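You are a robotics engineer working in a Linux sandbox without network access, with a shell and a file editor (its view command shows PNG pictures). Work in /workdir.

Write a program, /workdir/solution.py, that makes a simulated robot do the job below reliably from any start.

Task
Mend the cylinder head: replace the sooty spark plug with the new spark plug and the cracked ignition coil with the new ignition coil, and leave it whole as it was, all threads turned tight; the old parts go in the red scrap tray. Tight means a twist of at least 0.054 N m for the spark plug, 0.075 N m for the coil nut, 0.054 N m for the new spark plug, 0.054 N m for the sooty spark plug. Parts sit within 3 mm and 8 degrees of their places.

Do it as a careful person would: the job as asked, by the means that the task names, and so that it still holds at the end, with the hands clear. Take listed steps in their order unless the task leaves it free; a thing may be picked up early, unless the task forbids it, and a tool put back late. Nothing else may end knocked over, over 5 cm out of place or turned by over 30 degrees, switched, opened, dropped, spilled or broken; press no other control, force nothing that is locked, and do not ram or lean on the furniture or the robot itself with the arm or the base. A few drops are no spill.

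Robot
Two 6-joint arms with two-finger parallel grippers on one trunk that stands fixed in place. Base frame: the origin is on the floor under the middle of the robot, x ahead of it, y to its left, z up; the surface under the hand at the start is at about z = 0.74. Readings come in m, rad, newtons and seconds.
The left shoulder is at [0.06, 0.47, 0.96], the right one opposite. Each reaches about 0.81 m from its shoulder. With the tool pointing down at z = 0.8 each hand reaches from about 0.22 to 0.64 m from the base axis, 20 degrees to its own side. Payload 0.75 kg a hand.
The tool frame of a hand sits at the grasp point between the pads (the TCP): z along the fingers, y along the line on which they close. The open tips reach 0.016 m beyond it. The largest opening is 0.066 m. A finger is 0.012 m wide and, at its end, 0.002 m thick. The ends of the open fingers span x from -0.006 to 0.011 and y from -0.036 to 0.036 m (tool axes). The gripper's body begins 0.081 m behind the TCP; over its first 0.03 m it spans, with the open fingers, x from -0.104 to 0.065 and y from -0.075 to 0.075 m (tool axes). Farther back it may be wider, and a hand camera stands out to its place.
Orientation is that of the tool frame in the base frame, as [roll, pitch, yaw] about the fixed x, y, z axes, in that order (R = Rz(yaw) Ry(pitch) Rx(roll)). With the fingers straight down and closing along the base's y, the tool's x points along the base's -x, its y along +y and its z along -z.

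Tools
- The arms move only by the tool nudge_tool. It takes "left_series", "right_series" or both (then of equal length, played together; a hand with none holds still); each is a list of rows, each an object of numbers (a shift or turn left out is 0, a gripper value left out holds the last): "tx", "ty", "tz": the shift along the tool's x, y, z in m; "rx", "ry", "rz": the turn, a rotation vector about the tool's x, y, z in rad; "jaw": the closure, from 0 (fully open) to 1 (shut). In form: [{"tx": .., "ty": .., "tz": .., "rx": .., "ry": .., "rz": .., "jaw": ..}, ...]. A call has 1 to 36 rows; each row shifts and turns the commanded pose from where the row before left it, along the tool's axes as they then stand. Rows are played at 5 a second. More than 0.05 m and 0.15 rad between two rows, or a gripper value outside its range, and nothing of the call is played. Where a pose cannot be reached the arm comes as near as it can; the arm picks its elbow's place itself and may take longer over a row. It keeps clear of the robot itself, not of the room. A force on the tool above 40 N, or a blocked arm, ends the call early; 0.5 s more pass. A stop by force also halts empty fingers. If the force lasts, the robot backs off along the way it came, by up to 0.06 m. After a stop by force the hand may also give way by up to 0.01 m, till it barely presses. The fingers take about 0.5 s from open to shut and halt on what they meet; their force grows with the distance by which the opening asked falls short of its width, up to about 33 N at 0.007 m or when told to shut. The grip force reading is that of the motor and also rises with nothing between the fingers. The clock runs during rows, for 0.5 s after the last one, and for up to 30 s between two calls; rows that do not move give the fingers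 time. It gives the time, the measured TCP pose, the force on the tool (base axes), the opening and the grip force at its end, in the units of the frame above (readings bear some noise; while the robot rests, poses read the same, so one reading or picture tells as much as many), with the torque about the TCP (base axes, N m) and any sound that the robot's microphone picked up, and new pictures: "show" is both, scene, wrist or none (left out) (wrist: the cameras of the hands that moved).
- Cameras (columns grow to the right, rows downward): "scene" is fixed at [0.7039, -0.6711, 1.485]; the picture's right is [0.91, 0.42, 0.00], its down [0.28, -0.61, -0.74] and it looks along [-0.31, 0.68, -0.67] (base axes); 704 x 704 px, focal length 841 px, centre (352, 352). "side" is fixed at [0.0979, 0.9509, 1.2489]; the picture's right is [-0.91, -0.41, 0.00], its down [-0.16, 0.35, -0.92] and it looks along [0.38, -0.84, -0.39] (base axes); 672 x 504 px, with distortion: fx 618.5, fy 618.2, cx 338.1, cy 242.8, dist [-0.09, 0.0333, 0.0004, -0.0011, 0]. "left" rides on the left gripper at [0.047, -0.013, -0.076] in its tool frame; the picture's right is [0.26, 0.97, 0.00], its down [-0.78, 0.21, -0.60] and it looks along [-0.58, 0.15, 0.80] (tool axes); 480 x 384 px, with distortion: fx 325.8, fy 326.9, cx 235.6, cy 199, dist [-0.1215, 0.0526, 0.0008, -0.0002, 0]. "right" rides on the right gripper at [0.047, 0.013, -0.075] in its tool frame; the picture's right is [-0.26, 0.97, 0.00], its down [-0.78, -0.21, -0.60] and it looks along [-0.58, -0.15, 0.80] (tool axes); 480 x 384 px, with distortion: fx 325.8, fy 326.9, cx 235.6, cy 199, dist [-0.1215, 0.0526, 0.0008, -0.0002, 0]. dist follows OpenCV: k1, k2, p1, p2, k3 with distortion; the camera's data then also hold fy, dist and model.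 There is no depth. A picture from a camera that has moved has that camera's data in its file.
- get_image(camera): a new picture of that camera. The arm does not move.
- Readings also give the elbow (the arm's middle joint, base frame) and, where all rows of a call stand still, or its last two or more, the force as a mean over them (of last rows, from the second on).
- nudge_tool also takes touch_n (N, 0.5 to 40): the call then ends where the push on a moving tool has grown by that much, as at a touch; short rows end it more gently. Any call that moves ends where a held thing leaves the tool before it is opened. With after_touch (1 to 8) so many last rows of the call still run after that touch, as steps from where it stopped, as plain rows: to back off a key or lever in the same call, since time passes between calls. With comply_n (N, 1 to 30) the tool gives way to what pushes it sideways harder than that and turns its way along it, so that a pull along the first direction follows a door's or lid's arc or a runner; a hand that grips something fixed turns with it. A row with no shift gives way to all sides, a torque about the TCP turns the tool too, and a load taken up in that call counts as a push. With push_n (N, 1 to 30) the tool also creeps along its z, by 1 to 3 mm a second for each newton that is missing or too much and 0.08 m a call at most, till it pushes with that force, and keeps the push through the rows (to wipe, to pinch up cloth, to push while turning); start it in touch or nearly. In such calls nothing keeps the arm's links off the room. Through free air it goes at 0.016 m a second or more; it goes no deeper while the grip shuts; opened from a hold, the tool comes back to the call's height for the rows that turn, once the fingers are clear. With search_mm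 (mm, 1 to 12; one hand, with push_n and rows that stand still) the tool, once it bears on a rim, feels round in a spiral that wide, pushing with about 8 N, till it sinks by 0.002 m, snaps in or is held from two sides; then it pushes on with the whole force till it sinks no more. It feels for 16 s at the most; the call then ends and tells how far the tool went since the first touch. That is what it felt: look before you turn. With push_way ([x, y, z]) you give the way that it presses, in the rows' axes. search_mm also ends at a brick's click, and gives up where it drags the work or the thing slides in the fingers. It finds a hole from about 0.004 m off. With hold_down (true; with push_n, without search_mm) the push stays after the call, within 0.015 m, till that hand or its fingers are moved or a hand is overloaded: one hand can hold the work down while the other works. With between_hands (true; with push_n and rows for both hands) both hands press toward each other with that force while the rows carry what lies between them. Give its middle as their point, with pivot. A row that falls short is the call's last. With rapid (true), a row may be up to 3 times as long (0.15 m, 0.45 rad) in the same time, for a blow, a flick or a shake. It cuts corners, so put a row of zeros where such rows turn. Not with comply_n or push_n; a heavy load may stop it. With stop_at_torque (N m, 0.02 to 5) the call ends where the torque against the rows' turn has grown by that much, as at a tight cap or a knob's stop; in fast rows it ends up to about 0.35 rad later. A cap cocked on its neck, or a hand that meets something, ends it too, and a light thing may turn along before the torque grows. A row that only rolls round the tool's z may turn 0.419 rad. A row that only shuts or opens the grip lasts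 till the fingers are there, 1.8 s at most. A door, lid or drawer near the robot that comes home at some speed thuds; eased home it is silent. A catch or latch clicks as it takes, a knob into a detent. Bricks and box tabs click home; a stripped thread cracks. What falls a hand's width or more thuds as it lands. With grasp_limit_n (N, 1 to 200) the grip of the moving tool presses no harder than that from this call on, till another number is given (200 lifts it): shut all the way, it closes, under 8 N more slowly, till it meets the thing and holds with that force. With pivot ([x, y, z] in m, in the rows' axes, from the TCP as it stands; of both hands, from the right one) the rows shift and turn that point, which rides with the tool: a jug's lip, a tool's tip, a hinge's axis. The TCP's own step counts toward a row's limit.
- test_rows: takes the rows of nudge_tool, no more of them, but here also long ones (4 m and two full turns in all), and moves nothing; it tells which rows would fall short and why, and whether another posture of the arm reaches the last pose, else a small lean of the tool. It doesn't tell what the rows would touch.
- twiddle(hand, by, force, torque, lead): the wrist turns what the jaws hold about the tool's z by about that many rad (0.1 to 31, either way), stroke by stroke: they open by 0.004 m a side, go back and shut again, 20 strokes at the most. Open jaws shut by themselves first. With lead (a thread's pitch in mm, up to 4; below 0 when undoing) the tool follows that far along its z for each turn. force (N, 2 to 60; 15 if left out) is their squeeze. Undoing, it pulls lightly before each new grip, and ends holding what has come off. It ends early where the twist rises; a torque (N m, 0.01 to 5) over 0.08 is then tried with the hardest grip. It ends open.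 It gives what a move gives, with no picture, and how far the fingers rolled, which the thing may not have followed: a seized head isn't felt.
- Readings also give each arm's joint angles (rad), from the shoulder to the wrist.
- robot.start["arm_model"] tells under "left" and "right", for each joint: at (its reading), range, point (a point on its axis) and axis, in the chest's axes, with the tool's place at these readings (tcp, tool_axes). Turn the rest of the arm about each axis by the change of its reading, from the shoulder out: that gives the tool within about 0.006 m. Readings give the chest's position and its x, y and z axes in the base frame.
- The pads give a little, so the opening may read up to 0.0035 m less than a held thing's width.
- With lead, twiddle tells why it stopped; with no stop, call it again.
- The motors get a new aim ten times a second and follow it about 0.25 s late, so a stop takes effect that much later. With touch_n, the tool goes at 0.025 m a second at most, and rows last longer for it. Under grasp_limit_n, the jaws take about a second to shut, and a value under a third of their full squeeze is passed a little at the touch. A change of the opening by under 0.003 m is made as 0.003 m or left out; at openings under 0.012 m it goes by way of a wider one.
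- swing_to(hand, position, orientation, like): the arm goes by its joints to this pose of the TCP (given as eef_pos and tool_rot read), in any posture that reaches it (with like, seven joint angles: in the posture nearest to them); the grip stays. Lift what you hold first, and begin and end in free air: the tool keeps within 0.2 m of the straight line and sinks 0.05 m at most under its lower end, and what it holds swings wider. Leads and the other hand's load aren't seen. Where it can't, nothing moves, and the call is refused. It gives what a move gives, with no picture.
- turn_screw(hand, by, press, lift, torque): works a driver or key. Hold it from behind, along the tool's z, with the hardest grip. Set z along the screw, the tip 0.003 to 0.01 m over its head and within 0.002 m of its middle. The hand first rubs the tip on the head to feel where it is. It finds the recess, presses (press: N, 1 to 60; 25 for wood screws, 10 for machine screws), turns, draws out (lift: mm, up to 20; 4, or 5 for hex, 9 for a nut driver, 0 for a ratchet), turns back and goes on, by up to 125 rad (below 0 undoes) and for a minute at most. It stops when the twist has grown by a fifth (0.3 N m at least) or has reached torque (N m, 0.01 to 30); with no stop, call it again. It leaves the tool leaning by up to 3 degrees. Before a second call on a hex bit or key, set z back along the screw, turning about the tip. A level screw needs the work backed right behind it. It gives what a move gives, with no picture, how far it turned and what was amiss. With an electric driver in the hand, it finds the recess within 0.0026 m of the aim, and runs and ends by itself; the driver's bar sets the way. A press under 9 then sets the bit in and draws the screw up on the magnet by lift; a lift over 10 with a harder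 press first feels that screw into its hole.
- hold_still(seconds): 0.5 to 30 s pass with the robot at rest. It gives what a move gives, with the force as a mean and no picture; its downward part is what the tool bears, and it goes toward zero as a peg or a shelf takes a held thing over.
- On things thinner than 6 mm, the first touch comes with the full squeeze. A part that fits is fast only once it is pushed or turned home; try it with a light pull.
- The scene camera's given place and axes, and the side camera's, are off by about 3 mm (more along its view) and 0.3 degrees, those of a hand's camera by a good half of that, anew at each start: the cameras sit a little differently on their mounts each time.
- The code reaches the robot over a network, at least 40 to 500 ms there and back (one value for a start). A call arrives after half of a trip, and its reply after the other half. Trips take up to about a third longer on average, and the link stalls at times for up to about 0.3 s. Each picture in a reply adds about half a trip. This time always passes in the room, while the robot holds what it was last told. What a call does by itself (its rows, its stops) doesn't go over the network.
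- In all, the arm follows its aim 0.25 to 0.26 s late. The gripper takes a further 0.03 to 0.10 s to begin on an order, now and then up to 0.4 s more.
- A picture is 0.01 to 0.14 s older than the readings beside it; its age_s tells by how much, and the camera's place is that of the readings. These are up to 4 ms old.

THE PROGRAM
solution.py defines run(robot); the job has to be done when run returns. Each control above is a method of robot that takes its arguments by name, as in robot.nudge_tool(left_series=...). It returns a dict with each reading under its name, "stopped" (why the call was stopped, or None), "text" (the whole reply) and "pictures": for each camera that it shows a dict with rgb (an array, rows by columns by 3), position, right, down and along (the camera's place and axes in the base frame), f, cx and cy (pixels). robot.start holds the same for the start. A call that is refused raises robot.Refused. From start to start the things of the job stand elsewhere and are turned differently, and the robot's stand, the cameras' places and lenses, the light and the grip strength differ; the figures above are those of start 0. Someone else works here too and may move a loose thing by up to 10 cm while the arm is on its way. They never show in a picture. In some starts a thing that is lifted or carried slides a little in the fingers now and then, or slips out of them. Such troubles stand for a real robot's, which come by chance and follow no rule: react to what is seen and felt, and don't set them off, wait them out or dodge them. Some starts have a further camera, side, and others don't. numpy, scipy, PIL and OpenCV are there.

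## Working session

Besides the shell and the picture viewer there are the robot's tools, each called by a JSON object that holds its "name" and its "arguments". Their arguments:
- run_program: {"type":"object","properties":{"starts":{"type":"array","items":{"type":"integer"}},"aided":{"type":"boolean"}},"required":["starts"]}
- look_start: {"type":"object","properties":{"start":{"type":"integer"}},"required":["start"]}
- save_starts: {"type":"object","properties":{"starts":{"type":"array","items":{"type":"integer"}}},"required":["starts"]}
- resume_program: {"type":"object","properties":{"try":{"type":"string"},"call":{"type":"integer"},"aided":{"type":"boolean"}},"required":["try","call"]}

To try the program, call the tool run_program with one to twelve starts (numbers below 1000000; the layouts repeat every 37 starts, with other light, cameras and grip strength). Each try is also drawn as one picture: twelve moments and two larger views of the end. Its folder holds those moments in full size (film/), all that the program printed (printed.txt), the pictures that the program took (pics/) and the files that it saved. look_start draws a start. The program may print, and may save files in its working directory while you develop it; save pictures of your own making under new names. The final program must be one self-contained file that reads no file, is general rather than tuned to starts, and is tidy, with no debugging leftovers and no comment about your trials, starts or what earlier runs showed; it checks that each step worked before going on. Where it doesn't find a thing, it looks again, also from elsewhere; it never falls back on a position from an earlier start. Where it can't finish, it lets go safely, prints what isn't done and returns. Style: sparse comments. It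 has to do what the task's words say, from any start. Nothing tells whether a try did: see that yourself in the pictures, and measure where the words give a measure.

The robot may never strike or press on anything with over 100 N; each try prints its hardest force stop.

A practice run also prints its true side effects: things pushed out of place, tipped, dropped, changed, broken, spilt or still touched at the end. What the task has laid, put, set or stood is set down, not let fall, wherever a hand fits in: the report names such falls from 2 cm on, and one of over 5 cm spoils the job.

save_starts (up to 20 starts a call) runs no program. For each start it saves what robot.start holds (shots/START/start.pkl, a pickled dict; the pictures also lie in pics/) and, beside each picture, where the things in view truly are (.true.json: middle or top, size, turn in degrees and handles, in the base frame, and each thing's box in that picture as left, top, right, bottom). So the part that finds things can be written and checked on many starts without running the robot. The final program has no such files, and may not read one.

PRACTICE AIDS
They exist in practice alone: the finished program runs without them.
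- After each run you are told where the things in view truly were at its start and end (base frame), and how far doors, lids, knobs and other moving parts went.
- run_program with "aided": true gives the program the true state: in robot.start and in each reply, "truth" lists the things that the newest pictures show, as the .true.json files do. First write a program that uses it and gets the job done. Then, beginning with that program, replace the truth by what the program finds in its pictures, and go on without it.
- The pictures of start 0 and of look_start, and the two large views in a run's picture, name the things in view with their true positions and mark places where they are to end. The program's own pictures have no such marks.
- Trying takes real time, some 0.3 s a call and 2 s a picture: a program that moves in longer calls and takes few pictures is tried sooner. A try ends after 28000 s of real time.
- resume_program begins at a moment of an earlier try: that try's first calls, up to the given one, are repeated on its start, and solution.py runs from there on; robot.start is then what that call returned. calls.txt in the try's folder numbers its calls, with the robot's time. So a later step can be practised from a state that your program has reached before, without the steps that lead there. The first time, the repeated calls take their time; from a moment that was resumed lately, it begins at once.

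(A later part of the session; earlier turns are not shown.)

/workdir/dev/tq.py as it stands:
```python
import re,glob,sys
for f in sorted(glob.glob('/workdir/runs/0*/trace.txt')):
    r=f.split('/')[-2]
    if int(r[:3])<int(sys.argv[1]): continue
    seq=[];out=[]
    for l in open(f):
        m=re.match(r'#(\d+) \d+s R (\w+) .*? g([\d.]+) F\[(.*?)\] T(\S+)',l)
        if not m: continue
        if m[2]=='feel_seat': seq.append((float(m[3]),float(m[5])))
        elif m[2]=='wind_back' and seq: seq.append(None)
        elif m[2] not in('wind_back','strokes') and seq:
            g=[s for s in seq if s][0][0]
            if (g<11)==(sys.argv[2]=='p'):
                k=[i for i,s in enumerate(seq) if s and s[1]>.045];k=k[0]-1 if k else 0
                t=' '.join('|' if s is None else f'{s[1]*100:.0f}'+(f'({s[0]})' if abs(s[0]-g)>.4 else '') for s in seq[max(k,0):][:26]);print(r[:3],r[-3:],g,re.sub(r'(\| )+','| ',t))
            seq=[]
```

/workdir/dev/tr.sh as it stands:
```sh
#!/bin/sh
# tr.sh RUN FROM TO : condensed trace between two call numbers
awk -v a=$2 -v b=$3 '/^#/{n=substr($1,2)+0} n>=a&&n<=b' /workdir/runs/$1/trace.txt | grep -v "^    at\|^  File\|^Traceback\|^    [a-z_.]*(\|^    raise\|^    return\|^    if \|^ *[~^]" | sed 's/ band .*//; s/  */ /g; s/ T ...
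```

{"name": "run_program", "arguments": {"starts": [600,601,602,603,604,605,606,607,608,609,610,611], "aided": true}}

```text
start 600: the program ran to its end; ended at 791 s after 297 calls; force stops 0; side effects: none; picture: runs/022_start600/film.png
truly, at the start (base frame, m): cylinder head middle [0.405, 0.045, 0.814], turned -90.0 degrees; spark plug middle [0.383, 0.127, 0.834], turned -90.0 degrees; ignition coil middle [0.378, 0.124, 0.871], turned -90.0 degrees; coil nut middle [0.352, 0.105, 0.886], turned -90.0 degrees; spark plug middle [0.383, 0.045, 0.834], turned -90.0 degrees; ignition coil middle [0.378, 0.042, 0.871], turned -90.0 degrees; coil nut middle [0.352, 0.023, 0.886], turned -90.0 degrees; new spark plug middle [0.435, -0.151, 0.781], turned -117.0 degrees; new ignition coil middle [0.4, -0.208, 0.778], turned -117.0 degrees; coil nut middle [0.352, -0.059, 0.886], turned -90.0 degrees; sooty spark plug middle [0.383, -0.037, 0.834], turned -90.0 degrees; cracked ignition coil middle [0.378, -0.04, 0.871], turned -90.0 degrees; red scrap tray top [0.34, 0.325, 0.744], turned -90.0 degrees; leaflet middle [0.603, 0.409, 0.873], turned -96.0 degrees; red scrap tray middle [0.34, 0.325, 0.755], turned -90.0 degrees; spares block middle [0.418, -0.183, 0.754], turned -117.0 degrees
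truly, at the end (base frame, m): cylinder head middle [0.405, 0.045, 0.814], turned -90.0 degrees; spark plug middle [0.383, 0.127, 0.834], turned -90.0 degrees; ignition coil middle [0.378, 0.124, 0.871], turned -90.0 degrees; coil nut middle [0.352, 0.105, 0.886], turned -90.0 degrees; spark plug middle [0.383, 0.045, 0.834], turned -90.0 degrees; ignition coil middle [0.378, 0.042, 0.871], turned -90.0 degrees; coil nut middle [0.352, 0.023, 0.886], turned -90.0 degrees; new ignition coil middle [0.378, -0.04, 0.871], turned -90.0 degrees; coil nut middle [0.352, -0.059, 0.886], turned 1.0 degrees; sooty spark plug middle [0.342, 0.287, 0.751], turned 42.0 degrees; cracked ignition coil middle [0.345, 0.363, 0.76], turned -111.0 degrees; red scrap tray top [0.34, 0.325, 0.744], turned -90.0 degrees; red scrap tray middle [0.34, 0.325, 0.755], turned -90.0 degrees; leaflet middle [0.603, 0.409, 0.873], turned -96.0 degrees; spares block middle [0.417, -0.185, 0.754], turned -117.0 degrees
Done

start 601: the program ran to its end; ended at 762 s after 307 calls; force stops 0; side effects: none; picture: runs/022_start601/film.png
truly, at the start (base frame, m): cylinder head middle [0.455, -0.005, 0.814], turned -90.0 degrees; spark plug middle [0.433, 0.077, 0.834], turned -90.0 degrees; ignition coil middle [0.428, 0.074, 0.871], turned -90.0 degrees; coil nut middle [0.402, 0.055, 0.886], turned -90.0 degrees; spark plug middle [0.433, -0.005, 0.834], turned -90.0 degrees; ignition coil middle [0.428, -0.008, 0.871], turned -90.0 degrees; coil nut middle [0.402, -0.027, 0.886], turned -90.0 degrees; new spark plug middle [0.317, -0.207, 0.781], turned -83.0 degrees; new ignition coil middle [0.32, -0.274, 0.778], turned -83.0 degrees; coil nut middle [0.402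, -0.109, 0.886], turned -90.0 degrees; sooty spark plug middle [0.433, -0.087, 0.834], turned -90.0 degrees; cracked ignition coil middle [0.428, -0.09, 0.871], turned -90.0 degrees; red scrap tray top [0.39, 0.275, 0.744], turned -90.0 degrees; red scrap tray middle [0.39, 0.275, 0.755], turned -90.0 degrees; spares block middle [0.321, -0.242, 0.754], turned -83.0 degrees
truly, at the end (base frame, m): cylinder head middle [0.455, -0.005, 0.814], turned -90.0 degrees; spark plug middle [0.433, 0.077, 0.834], turned -90.0 degrees; ignition coil middle [0.428, 0.074, 0.871], turned -90.0 degrees; coil nut middle [0.402, 0.055, 0.886], turned -90.0 degrees; spark plug middle [0.433, -0.005, 0.834], turned -90.0 degrees; ignition coil middle [0.428, -0.008, 0.871], turned -90.0 degrees; coil nut middle [0.402, -0.027, 0.886], turned -90.0 degrees; new spark plug middle [0.433, -0.087, 0.834], turned -34.0 degrees; new ignition coil middle [0.428, -0.09, 0.871], turned -90.0 degrees; coil nut middle [0.402, -0.109, 0.886], turned -55.0 degrees; sooty spark plug middle [0.391, 0.237, 0.751], turned 54.0 degrees; cracked ignition coil middle [0.395, 0.312, 0.76], turned -117.0 degrees; red scrap tray top [0.39, 0.275, 0.744], turned -90.0 degrees; red scrap tray middle [0.39, 0.275, 0.755], turned -90.0 degrees; spares block middle [0.32, -0.243, 0.754], turned -83.0 degrees
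Done

start 602: the program ran to its end; ended at 718 s after 290 calls; force stops 0; side effects: none; picture: runs/022_start602/film.png
truly, at the start (base frame, m): cylinder head middle [0.405, -0.155, 0.814], turned -90.0 degrees; spark plug middle [0.383, -0.073, 0.834], turned -90.0 degrees; ignition coil middle [0.378, -0.076, 0.871], turned -90.0 degrees; coil nut middle [0.352, -0.095, 0.886], turned -90.0 degrees; spark plug middle [0.383, -0.155, 0.834], turned -90.0 degrees; ignition coil middle [0.378, -0.158, 0.871], turned -90.0 degrees; coil nut middle [0.352, -0.177, 0.886], turned -90.0 degrees; new spark plug middle [0.393, -0.34, 0.781], turned -114.0 degrees; new ignition coil middle [0.362, -0.399, 0.778], turned -114.0 degrees; coil nut middle [0.352, -0.259, 0.886], turned -90.0 degrees; sooty spark plug middle [0.383, -0.237, 0.834], turned -90.0 degrees; cracked ignition coil middle [0.378, -0.24, 0.871], turned -90.0 degrees; red scrap tray top [0.34, 0.125, 0.744], turned -90.0 degrees; red scrap tray middle [0.34, 0.125, 0.755], turned -90.0 degrees; spares block middle [0.379, -0.373, 0.754], turned -114.0 degrees; leaflet middle [0.637, 0.187, 0.873], turned -80.0 degrees
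truly, at the end (base frame, m): cylinder head middle [0.405, -0.155, 0.814], turned -90.0 degrees; spark plug middle [0.383, -0.073, 0.834], turned -90.0 degrees; ignition coil middle [0.378, -0.076, 0.871], turned -90.0 degrees; coil nut middle [0.352, -0.095, 0.886], turned -90.0 degrees; spark plug middle [0.383, -0.155, 0.834], turned -90.0 degrees; ignition coil middle [0.378, -0.158, 0.871], turned -90.0 degrees; coil nut middle [0.352, -0.177, 0.886], turned -90.0 degrees; new spark plug middle [0.383, -0.237, 0.834], turned -79.0 degrees; new ignition coil middle [0.378, -0.24, 0.871], turned -90.0 degrees; coil nut middle [0.352, -0.259, 0.886], turned -62.0 degrees; sooty spark plug middle [0.344, 0.093, 0.751], turned 38.0 degrees; cracked ignition coil middle [0.344, 0.161, 0.76], turned -138.0 degrees; red scrap tray top [0.34, 0.125, 0.744], turned -90.0 degrees; spares block middle [0.377, -0.373, 0.754], turned -114.0 degrees; red scrap tray middle [0.34, 0.125, 0.755], turned -90.0 degrees
Done

start 603: the program ran to its end; ended at 776 s after 300 calls; force stops 0; side effects: none; picture: runs/022_start603/film.png
truly, at the start (base frame, m): cylinder head middle [0.405, -0.105, 0.814], turned -90.0 degrees; spark plug middle [0.383, -0.023, 0.834], turned -90.0 degrees; ignition coil middle [0.378, -0.026, 0.871], turned -90.0 degrees; coil nut middle [0.352, -0.045, 0.886], turned -90.0 degrees; spark plug middle [0.383, -0.105, 0.834], turned -90.0 degrees; ignition coil middle [0.378, -0.108, 0.871], turned -90.0 degrees; coil nut middle [0.352, -0.127, 0.886], turned -90.0 degrees; new spark plug middle [0.399, -0.346, 0.781], turned -55.0 degrees; new ignition coil middle [0.433, -0.403, 0.778], turned -55.0 degrees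; coil nut middle [0.352, -0.209, 0.886], turned -90.0 degrees; sooty spark plug middle [0.383, -0.187, 0.834], turned -90.0 degrees; cracked ignition coil middle [0.378, -0.19, 0.871], turned -90.0 degrees; red scrap tray top [0.34, 0.175, 0.744], turned -90.0 degrees; red scrap tray middle [0.34, 0.175, 0.755], turned -90.0 degrees; spares block middle [0.42, -0.375, 0.754], turned -55.0 degrees; leaflet middle [0.593, 0.243, 0.873], turned -83.0 degrees
truly, at the end (base frame, m): cylinder head middle [0.405, -0.105, 0.814], turned -90.0 degrees; spark plug middle [0.383, -0.023, 0.834], turned -90.0 degrees; ignition coil middle [0.378, -0.026, 0.871], turned -90.0 degrees; coil nut middle [0.352, -0.045, 0.886], turned -90.0 degrees; spark plug middle [0.383, -0.105, 0.834], turned -90.0 degrees; ignition coil middle [0.378, -0.108, 0.871], turned -90.0 degrees; coil nut middle [0.352, -0.127, 0.886], turned -90.0 degrees; new spark plug middle [0.383, -0.187, 0.834], turned -10.0 degrees; new ignition coil middle [0.378, -0.19, 0.871], turned -90.0 degrees; coil nut middle [0.352, -0.209, 0.886], turned -62.0 degrees; sooty spark plug middle [0.334, 0.144, 0.751], turned 41.0 degrees; cracked ignition coil middle [0.34, 0.217, 0.76], turned -134.0 degrees; red scrap tray top [0.34, 0.175, 0.744], turned -90.0 degrees; spares block middle [0.418, -0.376, 0.754], turned -54.0 degrees; leaflet middle [0.593, 0.243, 0.873], turned -83.0 degrees; red scrap tray middle [0.34, 0.175, 0.755], turned -90.0 degrees
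Done

start 604: the program ran to its end; ended at 799 s after 299 calls; force stops 0; side effects: none; picture: runs/022_start604/film.png
truly, at the start (base frame, m): cylinder head middle [0.405, -0.055, 0.814], turned -90.0 degrees; spark plug middle [0.383, 0.027, 0.834], turned -90.0 degrees; ignition coil middle [0.378, 0.024, 0.871], turned -90.0 degrees; coil nut middle [0.352, 0.005, 0.886], turned -90.0 degrees; spark plug middle [0.383, -0.055, 0.834], turned -90.0 degrees; ignition coil middle [0.378, -0.058, 0.871], turned -90.0 degrees; coil nut middle [0.352, -0.077, 0.886], turned -90.0 degrees; new spark plug middle [0.459, -0.317, 0.781], turned -105.0 degrees; new ignition coil middle [0.437, -0.38, 0.778], turned -105.0 degrees; coil nut middle [0.352, -0.159, 0.886], turned -90.0 degrees; sooty spark plug middle [0.383, -0.137, 0.834], turned -90.0 degrees; cracked ignition coil middle [0.378, -0.14, 0.871], turned -90.0 degrees; red scrap tray top [0.34, 0.225, 0.744], turned -90.0 degrees; spares block middle [0.45, -0.352, 0.754], turned -105.0 degrees; red scrap tray middle [0.34, 0.225, 0.755], turned -90.0 degrees
truly, at the end (base frame, m): cylinder head middle [0.405, -0.055, 0.814], turned -90.0 degrees; spark plug middle [0.383, 0.027, 0.834], turned -90.0 degrees; ignition coil middle [0.378, 0.024, 0.871], turned -90.0 degrees; coil nut middle [0.352, 0.005, 0.886], turned -90.0 degrees; spark plug middle [0.383, -0.055, 0.834], turned -90.0 degrees; ignition coil middle [0.378, -0.058, 0.871], turned -90.0 degrees; coil nut middle [0.352, -0.077, 0.886], turned -90.0 degrees; new spark plug middle [0.383, -0.137, 0.834], turned -57.0 degrees; new ignition coil middle [0.378, -0.14, 0.871], turned -90.0 degrees; coil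 nut middle [0.352, -0.159, 0.886], turned -62.0 degrees; sooty spark plug middle [0.341, 0.186, 0.751], turned 47.0 degrees; cracked ignition coil middle [0.341, 0.264, 0.76], turned -126.0 degrees; red scrap tray top [0.34, 0.225, 0.744], turned -90.0 degrees; spares block middle [0.447, -0.352, 0.754], turned -104.0 degrees; red scrap tray middle [0.34, 0.225, 0.755], turned -90.0 degrees; leaflet middle [0.607, 0.292, 0.873], turned -78.0 degrees
Done

start 605: the program ran to its end; ended at 742 s after 297 calls; force stops 0; side effects: none; picture: runs/022_start605/film.png
truly, at the start (base frame, m): cylinder head middle [0.405, -0.055, 0.814], turned -90.0 degrees; spark plug middle [0.383, 0.027, 0.834], turned -90.0 degrees; ignition coil middle [0.378, 0.024, 0.871], turned -90.0 degrees; coil nut middle [0.352, 0.005, 0.886], turned -90.0 degrees; spark plug middle [0.383, -0.055, 0.834], turned -90.0 degrees; ignition coil middle [0.378, -0.058, 0.871], turned -90.0 degrees; coil nut middle [0.352, -0.077, 0.886], turned -90.0 degrees; new spark plug middle [0.418, -0.334, 0.781], turned -62.0 degrees; new ignition coil middle [0.445, -0.395, 0.778], turned -62.0 degrees; coil nut middle [0.352, -0.159, 0.886], turned -90.0 degrees; sooty spark plug middle [0.383, -0.137, 0.834], turned -90.0 degrees; cracked ignition coil middle [0.378, -0.14, 0.871], turned -90.0 degrees; red scrap tray top [0.34, 0.225, 0.744], turned -90.0 degrees; red scrap tray middle [0.34, 0.225, 0.755], turned -90.0 degrees; spares block middle [0.435, -0.365, 0.754], turned -62.0 degrees; leaflet middle [0.65, 0.172, 0.873], turned -94.0 degrees
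truly, at the end (base frame, m): cylinder head middle [0.405, -0.055, 0.814], turned -90.0 degrees; spark plug middle [0.383, 0.027, 0.834], turned -90.0 degrees; ignition coil middle [0.378, 0.024, 0.871], turned -90.0 degrees; coil nut middle [0.352, 0.005, 0.886], turned -90.0 degrees; spark plug middle [0.383, -0.055, 0.834], turned -90.0 degrees; ignition coil middle [0.378, -0.058, 0.871], turned -90.0 degrees; coil nut middle [0.352, -0.077, 0.886], turned -90.0 degrees; new spark plug middle [0.383, -0.137, 0.834], turned -13.0 degrees; new ignition coil middle [0.378, -0.14, 0.871], turned -89.0 degrees; coil nut middle [0.352, -0.159, 0.886], turned 6.0 degrees; sooty spark plug middle [0.347, 0.19, 0.751], turned 46.0 degrees; cracked ignition coil middle [0.348, 0.26, 0.76], turned -127.0 degrees; red scrap tray top [0.34, 0.225, 0.744], turned -90.0 degrees; spares block middle [0.433, -0.366, 0.754], turned -61.0 degrees; red scrap tray middle [0.34, 0.225, 0.755], turned -90.0 degrees
Done

start 606: the program ran to its end; ended at 828 s after 321 calls; force stops 0; side effects: none; picture: runs/022_start606/film.png
truly, at the start (base frame, m): cylinder head middle [0.455, -0.005, 0.814], turned -90.0 degrees; spark plug middle [0.433, 0.077, 0.834], turned -90.0 degrees; ignition coil middle [0.428, 0.074, 0.871], turned -90.0 degrees; coil nut middle [0.402, 0.055, 0.886], turned -90.0 degrees; spark plug middle [0.433, -0.005, 0.834], turned -90.0 degrees; ignition coil middle [0.428, -0.008, 0.871], turned -90.0 degrees; coil nut middle [0.402, -0.027, 0.886], turned -90.0 degrees; new spark plug middle [0.474, -0.225, 0.781], turned -56.0 degrees; new ignition coil middle [0.506, -0.283, 0.778], turned -56.0 degrees; coil nut middle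 [0.402, -0.109, 0.886], turned -90.0 degrees; sooty spark plug middle [0.433, -0.087, 0.834], turned -90.0 degrees; cracked ignition coil middle [0.428, -0.09, 0.871], turned -90.0 degrees; red scrap tray top [0.39, 0.275, 0.744], turned -90.0 degrees; red scrap tray middle [0.39, 0.275, 0.755], turned -90.0 degrees; spares block middle [0.493, -0.255, 0.754], turned -56.0 degrees
truly, at the end (base frame, m): cylinder head middle [0.455, -0.005, 0.814], turned -90.0 degrees; spark plug middle [0.433, 0.077, 0.834], turned -90.0 degrees; ignition coil middle [0.428, 0.074, 0.871], turned -90.0 degrees; coil nut middle [0.402, 0.055, 0.886], turned -90.0 degrees; spark plug middle [0.433, -0.005, 0.834], turned -90.0 degrees; ignition coil middle [0.428, -0.008, 0.871], turned -90.0 degrees; coil nut middle [0.402, -0.027, 0.886], turned -90.0 degrees; new spark plug middle [0.433, -0.087, 0.834], turned -9.0 degrees; new ignition coil middle [0.428, -0.09, 0.871], turned -89.0 degrees; coil nut middle [0.402, -0.109, 0.886], turned 1.0 degrees; sooty spark plug middle [0.396, 0.236, 0.751], turned 54.0 degrees; cracked ignition coil middle [0.394, 0.312, 0.76], turned -118.0 degrees; red scrap tray top [0.39, 0.275, 0.744], turned -90.0 degrees; red scrap tray middle [0.39, 0.275, 0.755], turned -90.0 degrees; spares block middle [0.491, -0.256, 0.754], turned -58.0 degrees; leaflet middle [0.649, 0.271, 0.873], turned -76.0 degrees
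Mishap: the new spark plug slipped out of the fingers
Done

start 607: the program ran to its end; ended at 719 s after 277 calls; force stops 0; side effects: none; picture: runs/022_start607/film.png
truly, at the start (base frame, m): cylinder head middle [0.405, -0.055, 0.814], turned -90.0 degrees; spark plug middle [0.383, 0.027, 0.834], turned -90.0 degrees; ignition coil middle [0.378, 0.024, 0.871], turned -90.0 degrees; coil nut middle [0.352, 0.005, 0.886], turned -90.0 degrees; spark plug middle [0.383, -0.055, 0.834], turned -90.0 degrees; ignition coil middle [0.378, -0.058, 0.871], turned -90.0 degrees; coil nut middle [0.352, -0.077, 0.886], turned -90.0 degrees; new spark plug middle [0.336, -0.308, 0.781], turned -61.0 degrees; new ignition coil middle [0.364, -0.368, 0.778], turned -61.0 degrees; coil nut middle [0.352, -0.159, 0.886], turned -90.0 degrees; sooty spark plug middle [0.383, -0.137, 0.834], turned -90.0 degrees; cracked ignition coil middle [0.378, -0.14, 0.871], turned -90.0 degrees; red scrap tray top [0.34, 0.225, 0.744], turned -90.0 degrees; red scrap tray middle [0.34, 0.225, 0.755], turned -90.0 degrees; spares block middle [0.354, -0.339, 0.754], turned -61.0 degrees; leaflet middle [0.635, 0.265, 0.873], turned -86.0 degrees
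truly, at the end (base frame, m): cylinder head middle [0.405, -0.055, 0.814], turned -90.0 degrees; spark plug middle [0.383, 0.027, 0.834], turned -90.0 degrees; ignition coil middle [0.378, 0.024, 0.871], turned -90.0 degrees; coil nut middle [0.352, 0.005, 0.886], turned -90.0 degrees; spark plug middle [0.383, -0.055, 0.834], turned -90.0 degrees; ignition coil middle [0.378, -0.058, 0.871], turned -90.0 degrees; coil nut middle [0.352, -0.077, 0.886], turned -90.0 degrees; new spark plug middle [0.383, -0.137, 0.834], turned -18.0 degrees; new ignition coil middle [0.378, -0.14, 0.871], turned -90.0 degrees; coil nut middle [0.352, -0.159, 0.886], turned -62.0 degrees; sooty spark plug middle [0.345, 0.188, 0.751], turned 45.0 degrees; cracked ignition coil middle [0.343, 0.26, 0.76], turned -128.0 degrees; red scrap tray top [0.34, 0.225, 0.744], turned -90.0 degrees; spares block middle [0.352, -0.34, 0.754], turned -61.0 degrees; red scrap tray middle [0.34, 0.225, 0.755], turned -90.0 degrees; leaflet middle [0.635, 0.265, 0.873], turned -86.0 degrees
Done

start 608: the program ran to its end; ended at 730 s after 292 calls; force stops 0; side effects: none; picture: runs/022_start608/film.png
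truly, at the start (base frame, m): cylinder head middle [0.405, -0.055, 0.814], turned -90.0 degrees; spark plug middle [0.383, 0.027, 0.834], turned -90.0 degrees; ignition coil middle [0.378, 0.024, 0.871], turned -90.0 degrees; coil nut middle [0.352, 0.005, 0.886], turned -90.0 degrees; spark plug middle [0.383, -0.055, 0.834], turned -90.0 degrees; ignition coil middle [0.378, -0.058, 0.871], turned -90.0 degrees; coil nut middle [0.352, -0.077, 0.886], turned -90.0 degrees; new spark plug middle [0.399, -0.24, 0.781], turned -99.0 degrees; new ignition coil middle [0.385, -0.305, 0.778], turned -99.0 degrees; coil nut middle [0.352, -0.159, 0.886], turned -90.0 degrees; sooty spark plug middle [0.383, -0.137, 0.834], turned -90.0 degrees; cracked ignition coil middle [0.378, -0.14, 0.871], turned -90.0 degrees; red scrap tray top [0.34, 0.225, 0.744], turned -90.0 degrees; red scrap tray middle [0.34, 0.225, 0.755], turned -90.0 degrees; leaflet middle [0.587, 0.195, 0.873], turned -76.0 degrees; spares block middle [0.394, -0.275, 0.754], turned -99.0 degrees
truly, at the end (base frame, m): cylinder head middle [0.405, -0.055, 0.814], turned -90.0 degrees; spark plug middle [0.383, 0.027, 0.834], turned -90.0 degrees; ignition coil middle [0.378, 0.024, 0.871], turned -90.0 degrees; coil nut middle [0.352, 0.005, 0.886], turned -90.0 degrees; spark plug middle [0.383, -0.055, 0.834], turned -90.0 degrees; ignition coil middle [0.378, -0.058, 0.871], turned -90.0 degrees; coil nut middle [0.352, -0.077, 0.886], turned -90.0 degrees; new spark plug middle [0.383, -0.137, 0.834], turned -51.0 degrees; new ignition coil middle [0.378, -0.14, 0.871], turned -90.0 degrees; coil nut middle [0.352, -0.159, 0.886], turned -58.0 degrees; sooty spark plug middle [0.34,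 0.186, 0.751], turned 45.0 degrees; cracked ignition coil middle [0.344, 0.26, 0.76], turned -126.0 degrees; red scrap tray top [0.34, 0.225, 0.744], turned -90.0 degrees; spares block middle [0.393, -0.276, 0.754], turned -99.0 degrees; red scrap tray middle [0.34, 0.225, 0.755], turned -90.0 degrees; leaflet middle [0.587, 0.195, 0.873], turned -76.0 degrees
Done

start 609: the program ran to its end; ended at 717 s after 300 calls; force stops 0; side effects: none; picture: runs/022_start609/film.png
truly, at the start (base frame, m): cylinder head middle [0.405, -0.055, 0.814], turned -90.0 degrees; spark plug middle [0.383, 0.027, 0.834], turned -90.0 degrees; ignition coil middle [0.378, 0.024, 0.871], turned -90.0 degrees; coil nut middle [0.352, 0.005, 0.886], turned -90.0 degrees; spark plug middle [0.383, -0.055, 0.834], turned -90.0 degrees; ignition coil middle [0.378, -0.058, 0.871], turned -90.0 degrees; coil nut middle [0.352, -0.077, 0.886], turned -90.0 degrees; new spark plug middle [0.358, -0.329, 0.781], turned -70.0 degrees; new ignition coil middle [0.376, -0.393, 0.778], turned -70.0 degrees; coil nut middle [0.352, -0.159, 0.886], turned -90.0 degrees; sooty spark plug middle [0.383, -0.137, 0.834], turned -90.0 degrees; cracked ignition coil middle [0.378, -0.14, 0.871], turned -90.0 degrees; red scrap tray top [0.34, 0.225, 0.744], turned -90.0 degrees; red scrap tray middle [0.34, 0.225, 0.755], turned -90.0 degrees; spares block middle [0.37, -0.362, 0.754], turned -70.0 degrees; leaflet middle [0.583, 0.294, 0.873], turned -104.0 degrees
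truly, at the end (base frame, m): cylinder head middle [0.405, -0.055, 0.814], turned -90.0 degrees; spark plug middle [0.383, 0.027, 0.834], turned -90.0 degrees; ignition coil middle [0.378, 0.024, 0.871], turned -90.0 degrees; coil nut middle [0.352, 0.005, 0.886], turned -90.0 degrees; spark plug middle [0.383, -0.055, 0.834], turned -90.0 degrees; ignition coil middle [0.378, -0.058, 0.871], turned -90.0 degrees; coil nut middle [0.352, -0.077, 0.886], turned -90.0 degrees; new spark plug middle [0.383, -0.137, 0.834], turned -24.0 degrees; new ignition coil middle [0.378, -0.14, 0.871], turned -90.0 degrees; coil nut middle [0.352, -0.159, 0.886], turned -61.0 degrees; sooty spark plug middle [0.346, 0.189, 0.751], turned 44.0 degrees; cracked ignition coil middle [0.345, 0.262, 0.76], turned -127.0 degrees; red scrap tray top [0.34, 0.225, 0.744], turned -90.0 degrees; spares block middle [0.368, -0.363, 0.754], turned -70.0 degrees; leaflet middle [0.583, 0.294, 0.873], turned -104.0 degrees; red scrap tray middle [0.34, 0.225, 0.755], turned -90.0 degrees
Done

start 610: the program ran to its end; ended at 703 s after 276 calls; force stops 0; side effects: none; picture: runs/022_start610/film.png
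truly, at the start (base frame, m): cylinder head middle [0.455, -0.005, 0.814], turned -90.0 degrees; spark plug middle [0.433, 0.077, 0.834], turned -90.0 degrees; ignition coil middle [0.428, 0.074, 0.871], turned -90.0 degrees; coil nut middle [0.402, 0.055, 0.886], turned -90.0 degrees; spark plug middle [0.433, -0.005, 0.834], turned -90.0 degrees; ignition coil middle [0.428, -0.008, 0.871], turned -90.0 degrees; coil nut middle [0.402, -0.027, 0.886], turned -90.0 degrees; new spark plug middle [0.31, -0.142, 0.781], turned -58.0 degrees; new ignition coil middle [0.341, -0.201, 0.778], turned -58.0 degrees; coil nut middle [0.402, -0.109, 0.886], turned -90.0 degrees; sooty spark plug middle [0.433, -0.087, 0.834], turned -90.0 degrees; cracked ignition coil middle [0.428, -0.09, 0.871], turned -90.0 degrees; red scrap tray top [0.39, 0.275, 0.744], turned -90.0 degrees; spares block middle [0.329, -0.172, 0.754], turned -58.0 degrees; red scrap tray middle [0.39, 0.275, 0.755], turned -90.0 degrees; leaflet middle [0.683, 0.232, 0.873], turned -93.0 degrees
truly, at the end (base frame, m): cylinder head middle [0.455, -0.005, 0.814], turned -90.0 degrees; spark plug middle [0.433, 0.077, 0.834], turned -90.0 degrees; ignition coil middle [0.428, 0.074, 0.871], turned -90.0 degrees; coil nut middle [0.402, 0.055, 0.886], turned -90.0 degrees; spark plug middle [0.433, -0.005, 0.834], turned -90.0 degrees; ignition coil middle [0.428, -0.008, 0.871], turned -90.0 degrees; coil nut middle [0.402, -0.027, 0.886], turned -90.0 degrees; new spark plug middle [0.433, -0.087, 0.834], turned -9.0 degrees; new ignition coil middle [0.428, -0.09, 0.871], turned -90.0 degrees; coil nut middle [0.402, -0.109, 0.886], turned -54.0 degrees; sooty spark plug middle [0.393,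 0.241, 0.751], turned 40.0 degrees; cracked ignition coil middle [0.393, 0.314, 0.76], turned -115.0 degrees; red scrap tray top [0.39, 0.275, 0.744], turned -90.0 degrees; red scrap tray middle [0.39, 0.275, 0.755], turned -90.0 degrees; spares block middle [0.328, -0.174, 0.754], turned -58.0 degrees
Done

start 611: the program ran to its end; ended at 744 s after 297 calls; force stops 0; side effects: none; picture: runs/022_start611/film.png
truly, at the start (base frame, m): cylinder head middle [0.405, -0.055, 0.814], turned -90.0 degrees; spark plug middle [0.383, 0.027, 0.834], turned -90.0 degrees; ignition coil middle [0.378, 0.024, 0.871], turned -90.0 degrees; coil nut middle [0.352, 0.005, 0.886], turned -90.0 degrees; spark plug middle [0.383, -0.055, 0.834], turned -90.0 degrees; ignition coil middle [0.378, -0.058, 0.871], turned -90.0 degrees; coil nut middle [0.352, -0.077, 0.886], turned -90.0 degrees; new spark plug middle [0.337, -0.318, 0.781], turned -114.0 degrees; new ignition coil middle [0.305, -0.377, 0.778], turned -114.0 degrees; coil nut middle [0.352, -0.159, 0.886], turned -90.0 degrees; sooty spark plug middle [0.383, -0.137, 0.834], turned -90.0 degrees; cracked ignition coil middle [0.378, -0.14, 0.871], turned -90.0 degrees; red scrap tray top [0.34, 0.225, 0.744], turned -90.0 degrees; spares block middle [0.322, -0.351, 0.754], turned -114.0 degrees; red scrap tray middle [0.34, 0.225, 0.755], turned -90.0 degrees; leaflet middle [0.587, 0.293, 0.873], turned -79.0 degrees
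truly, at the end (base frame, m): cylinder head middle [0.405, -0.055, 0.814], turned -90.0 degrees; spark plug middle [0.383, 0.027, 0.834], turned -90.0 degrees; ignition coil middle [0.378, 0.024, 0.871], turned -90.0 degrees; coil nut middle [0.352, 0.005, 0.886], turned -90.0 degrees; spark plug middle [0.383, -0.055, 0.834], turned -90.0 degrees; ignition coil middle [0.378, -0.058, 0.871], turned -90.0 degrees; coil nut middle [0.352, -0.077, 0.886], turned -90.0 degrees; new spark plug middle [0.383, -0.137, 0.834], turned -66.0 degrees; new ignition coil middle [0.378, -0.14, 0.871], turned -90.0 degrees; coil nut middle [0.352, -0.159, 0.886], turned -57.0 degrees; sooty spark plug middle [0.34, 0.189, 0.751], turned 44.0 degrees; cracked ignition coil middle [0.342, 0.261, 0.76], turned -127.0 degrees; red scrap tray top [0.34, 0.225, 0.744], turned -90.0 degrees; spares block middle [0.319, -0.352, 0.754], turned -114.0 degrees; leaflet middle [0.587, 0.293, 0.873], turned -79.0 degrees; red scrap tray middle [0.34, 0.225, 0.755], turned -90.0 degrees
Done
```

```bash
cd /workdir; cp -r src dev/src022; python3 dev/tq.py 22 p | cut -c1-200; python3 dev/tq.py 22 n | cut -c1-200; grep -n "PRINT" runs/022_start606/trace.txt; for r in runs/022_*; do echo $r $(grep -c "R wind_back" $r/trace.txt) $(grep -c "R reach_for" $r/trace.txt) $(grep -c "stopped" $r/trace.txt); done
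```

```text
022 600 9.0 1 5 9 9 12
022 601 9.1 1 9 15 8
022 602 9.0 0 8 13 12
022 603 9.0 4 5 6 11 3 15
022 604 9.1 1 5 8 14(8.7) 7
022 605 9.1 3 6 15 8
022 606 9.0 1 9 14 11
022 607 8.8 1 6 3 1 12 9 13
022 608 9.0 2 15 11 13
022 609 8.9 -3 9 4 14 10
022 610 9.0 3 10 14 5
022 611 9.0 3 11 8 9
022 600 11.9 3 5 2 13 15 14
022 601 12.0 4 9 7 13 14 13
022 602 12.0 2 5 13 11 16
022 603 12.0 1 5 12 12 14
022 604 12.2 4 5 10 14 16
022 605 12.0 2 7 6 13 12 16
022 606 12.0 1 5 2 | 1 -1 9 6 9 13 13 13
022 607 12.1 0 11 14 15
022 608 12.0 -1 8 7 8 12 14 13
022 609 12.0 1 5 5 12 19 26
022 610 12.1 7 3 3 2 10 13 16
022 611 12.2 3 5 6 8 7 10 15 17
431:PRINT Mishap: the new spark plug slipped out of the fingers @ 169
739:PRINT Done @ 315
runs/022_start600 72 30 0
runs/022_start601 82 35 0
runs/022_start602 72 32 0
runs/022_start603 62 43 0
runs/022_start604 72 40 0
runs/022_start605 66 40 0
runs/022_start606 83 36 1
runs/022_start607 58 26 0
runs/022_start608 68 31 0
runs/022_start609 75 36 0
runs/022_start610 63 26 0
runs/022_start611 65 39 0
```

```bash
cd /workdir; sh dev/tr.sh 022_start606 160 200 250
```

```text
#160 428s L put_down g30.6 F[ 0 1 -2] CIC<-39,399,20 y-118 t90>
#161 431s L stand_by g30.6 F[-1 0 -1] |CHECKPOINT d 161
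#162 435s R pick g65.7 F[-1 -1 0] | fit17 n342 q0.81
#163 438s R reach_for g34.8 F[ 0 -1 0] | fit17 n364 q0.83
#164 440s R reach_for g34.8 F[ 1 1 -1]
#165 441s R reach_for g34.8 F[0 1 0]
#166 443s R reach_for g34.8 F[-2 -1 -1] | trim 3 miss [-0.5 0.4 -0. ] 0.3
#167 445s R reach_for g34.8 F[-1 -1 -1] | trim 0 miss [-0.3 0.4 -0.9] 0.2
#168 446s R pick g9.0 F[0 0 0] NSP<41,-137,41 y-57 t0>
#169 448s R pick g0.0 F[ 0 -1 -2] stopped in row 7 (right hand): the held thing left the tool;  NSP<40,-138,41 y-57 t2> |PRINT Mishap: the new spark plug slipped out of the fingers @ 169 |<run_path>.Trouble: the new spark plug slipped out of the fing
#170 449s L recover g38.7 F[1 0 0]
#171 452s L recover g38.7 F[-2 0 0]
#172 453s R recover g15.9 F[-1 -1 0]
#173 455s R recover g15.9 F[0 0 0]
#174 458s L stand_by g38.7 F[1 1 0]
#175 460s R look_from g65.7 F[ 0 -1 -1] | fit51 n158 q0.68 | fit8 n335 q0.86
#176 466s R look_from g65.7 F[-2 -2 -2] | fit51 n564 q0.75 | fit8 n183 q0.95 | fit_from2 new spark [[ 40.1 -138.3 40.4] t4 q0.70 n107] [[ 40.4 -138.1 41.6] t2 q0.65 n110] | fit_from2 new spark [[ 40.3 -138.3 41.7] t3 q0.61 n110] [[ 40.4 -138. 42. ] t
#177 482s R pick g65.7 F[-1 0 1] | fit17 n342 q0.81
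#178 484s R reach_for g34.8 F[-2 -1 0] | fit17 n352 q0.74
#179 486s R reach_for g34.8 F[-1 -1 -1]
#180 488s R reach_for g34.8 F[-1 0 0]
#181 489s R reach_for g34.8 F[0 0 0]
#182 491s R reach_for g34.8 F[0 1 0] | trim 4 miss [0.9 0.1 2.6] 0.2
#183 493s R reach_for g34.8 F[ 0 1 -1]
#184 495s R reach_for g34.8 F[2 1 0] | trim 1 miss [ 0.1 -0. 0.5] 0.2
#185 496s R pick g9.0 F[1 0 0] NSP<40,-138,41 y-57 t1>
#186 498s R pick g9.0 F[-1 -1 -1] NSP<41,-138,83 y-57 t2>
#187 503s R carry_over g9.0 F[ 0 -1 -1] NSP<2,0,121 y-9 t2> | fit51 n426 q0.74 | fit9 n122 q0.48 | fit9 n120 q0.45 | fit9 n116 q0.37 | fit9 n115 q0.37 | fit9 n113 q0.46 | fit9 n106 q0.36 | fit9 n102 q0.43 | fit9 n133 q0.36 | fit9 n111 q0.30 | fit9 n1
#188 506s R carry_over g9.0 F[-1 -2 -2] NSP<1,-1,106 y-9 t1> | fit51 n369 q0.71 | fit9 n119 q0.58 | fit9 n122 q0.29 | fit9 n113 q0.30 | fit9 n113 q0.38 | fit9 n113 q0.36 | fit9 n107 q0.28 | fit9 n107 q0.29 | fit9 n125 q0.46 | fit9 n107 q0.39 | fit9 n
#189 509s R carry_over g9.0 F[2 2 0] NSP<1,1,109 y-9 t1> | trim 1 miss [0.5 0.3 0.2] 0.6
#190 511s R start_thread g9.0 F[5 5 1] NSP<0,0,100 y-9 t0>
#191 513s R start_thread g9.0 F[ 0 1 11] | lowered 0.1
#192 515s R start_thread g9.0 F[ 4 3 17] NSP<0,0,100 y-8 t0>
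#193 517s R start_thread g9.0 F[ 0 1 16] z129.0 r2.63 NSP<0,0,100 y-157 t0>
#194 519s R lifts g9.0 F[ 4 5 -16]
#195 520s R lifts g9.0 F[1 1 0]
#196 524s R wind_back g15.9 F[ 2 3 -1] z126.9 r-2.61 | fit60 n646 q0.64
#197 526s R wind_back g15.9 F[1 1 0]
#198 527s R wind_back g15.9 F[3 1 0] | trim 2 miss [-0.4 0.1 -1.4] 1.0
#199 531s R strokes g9.0 F[2 2 0] z127.1 r2.61 NSP<0,0,99 y-100 t0>
#200 534s R wind_back g15.9 F[ 1 3 -1] z127.8 r-2.60 | fit60 n663 q0.61
```

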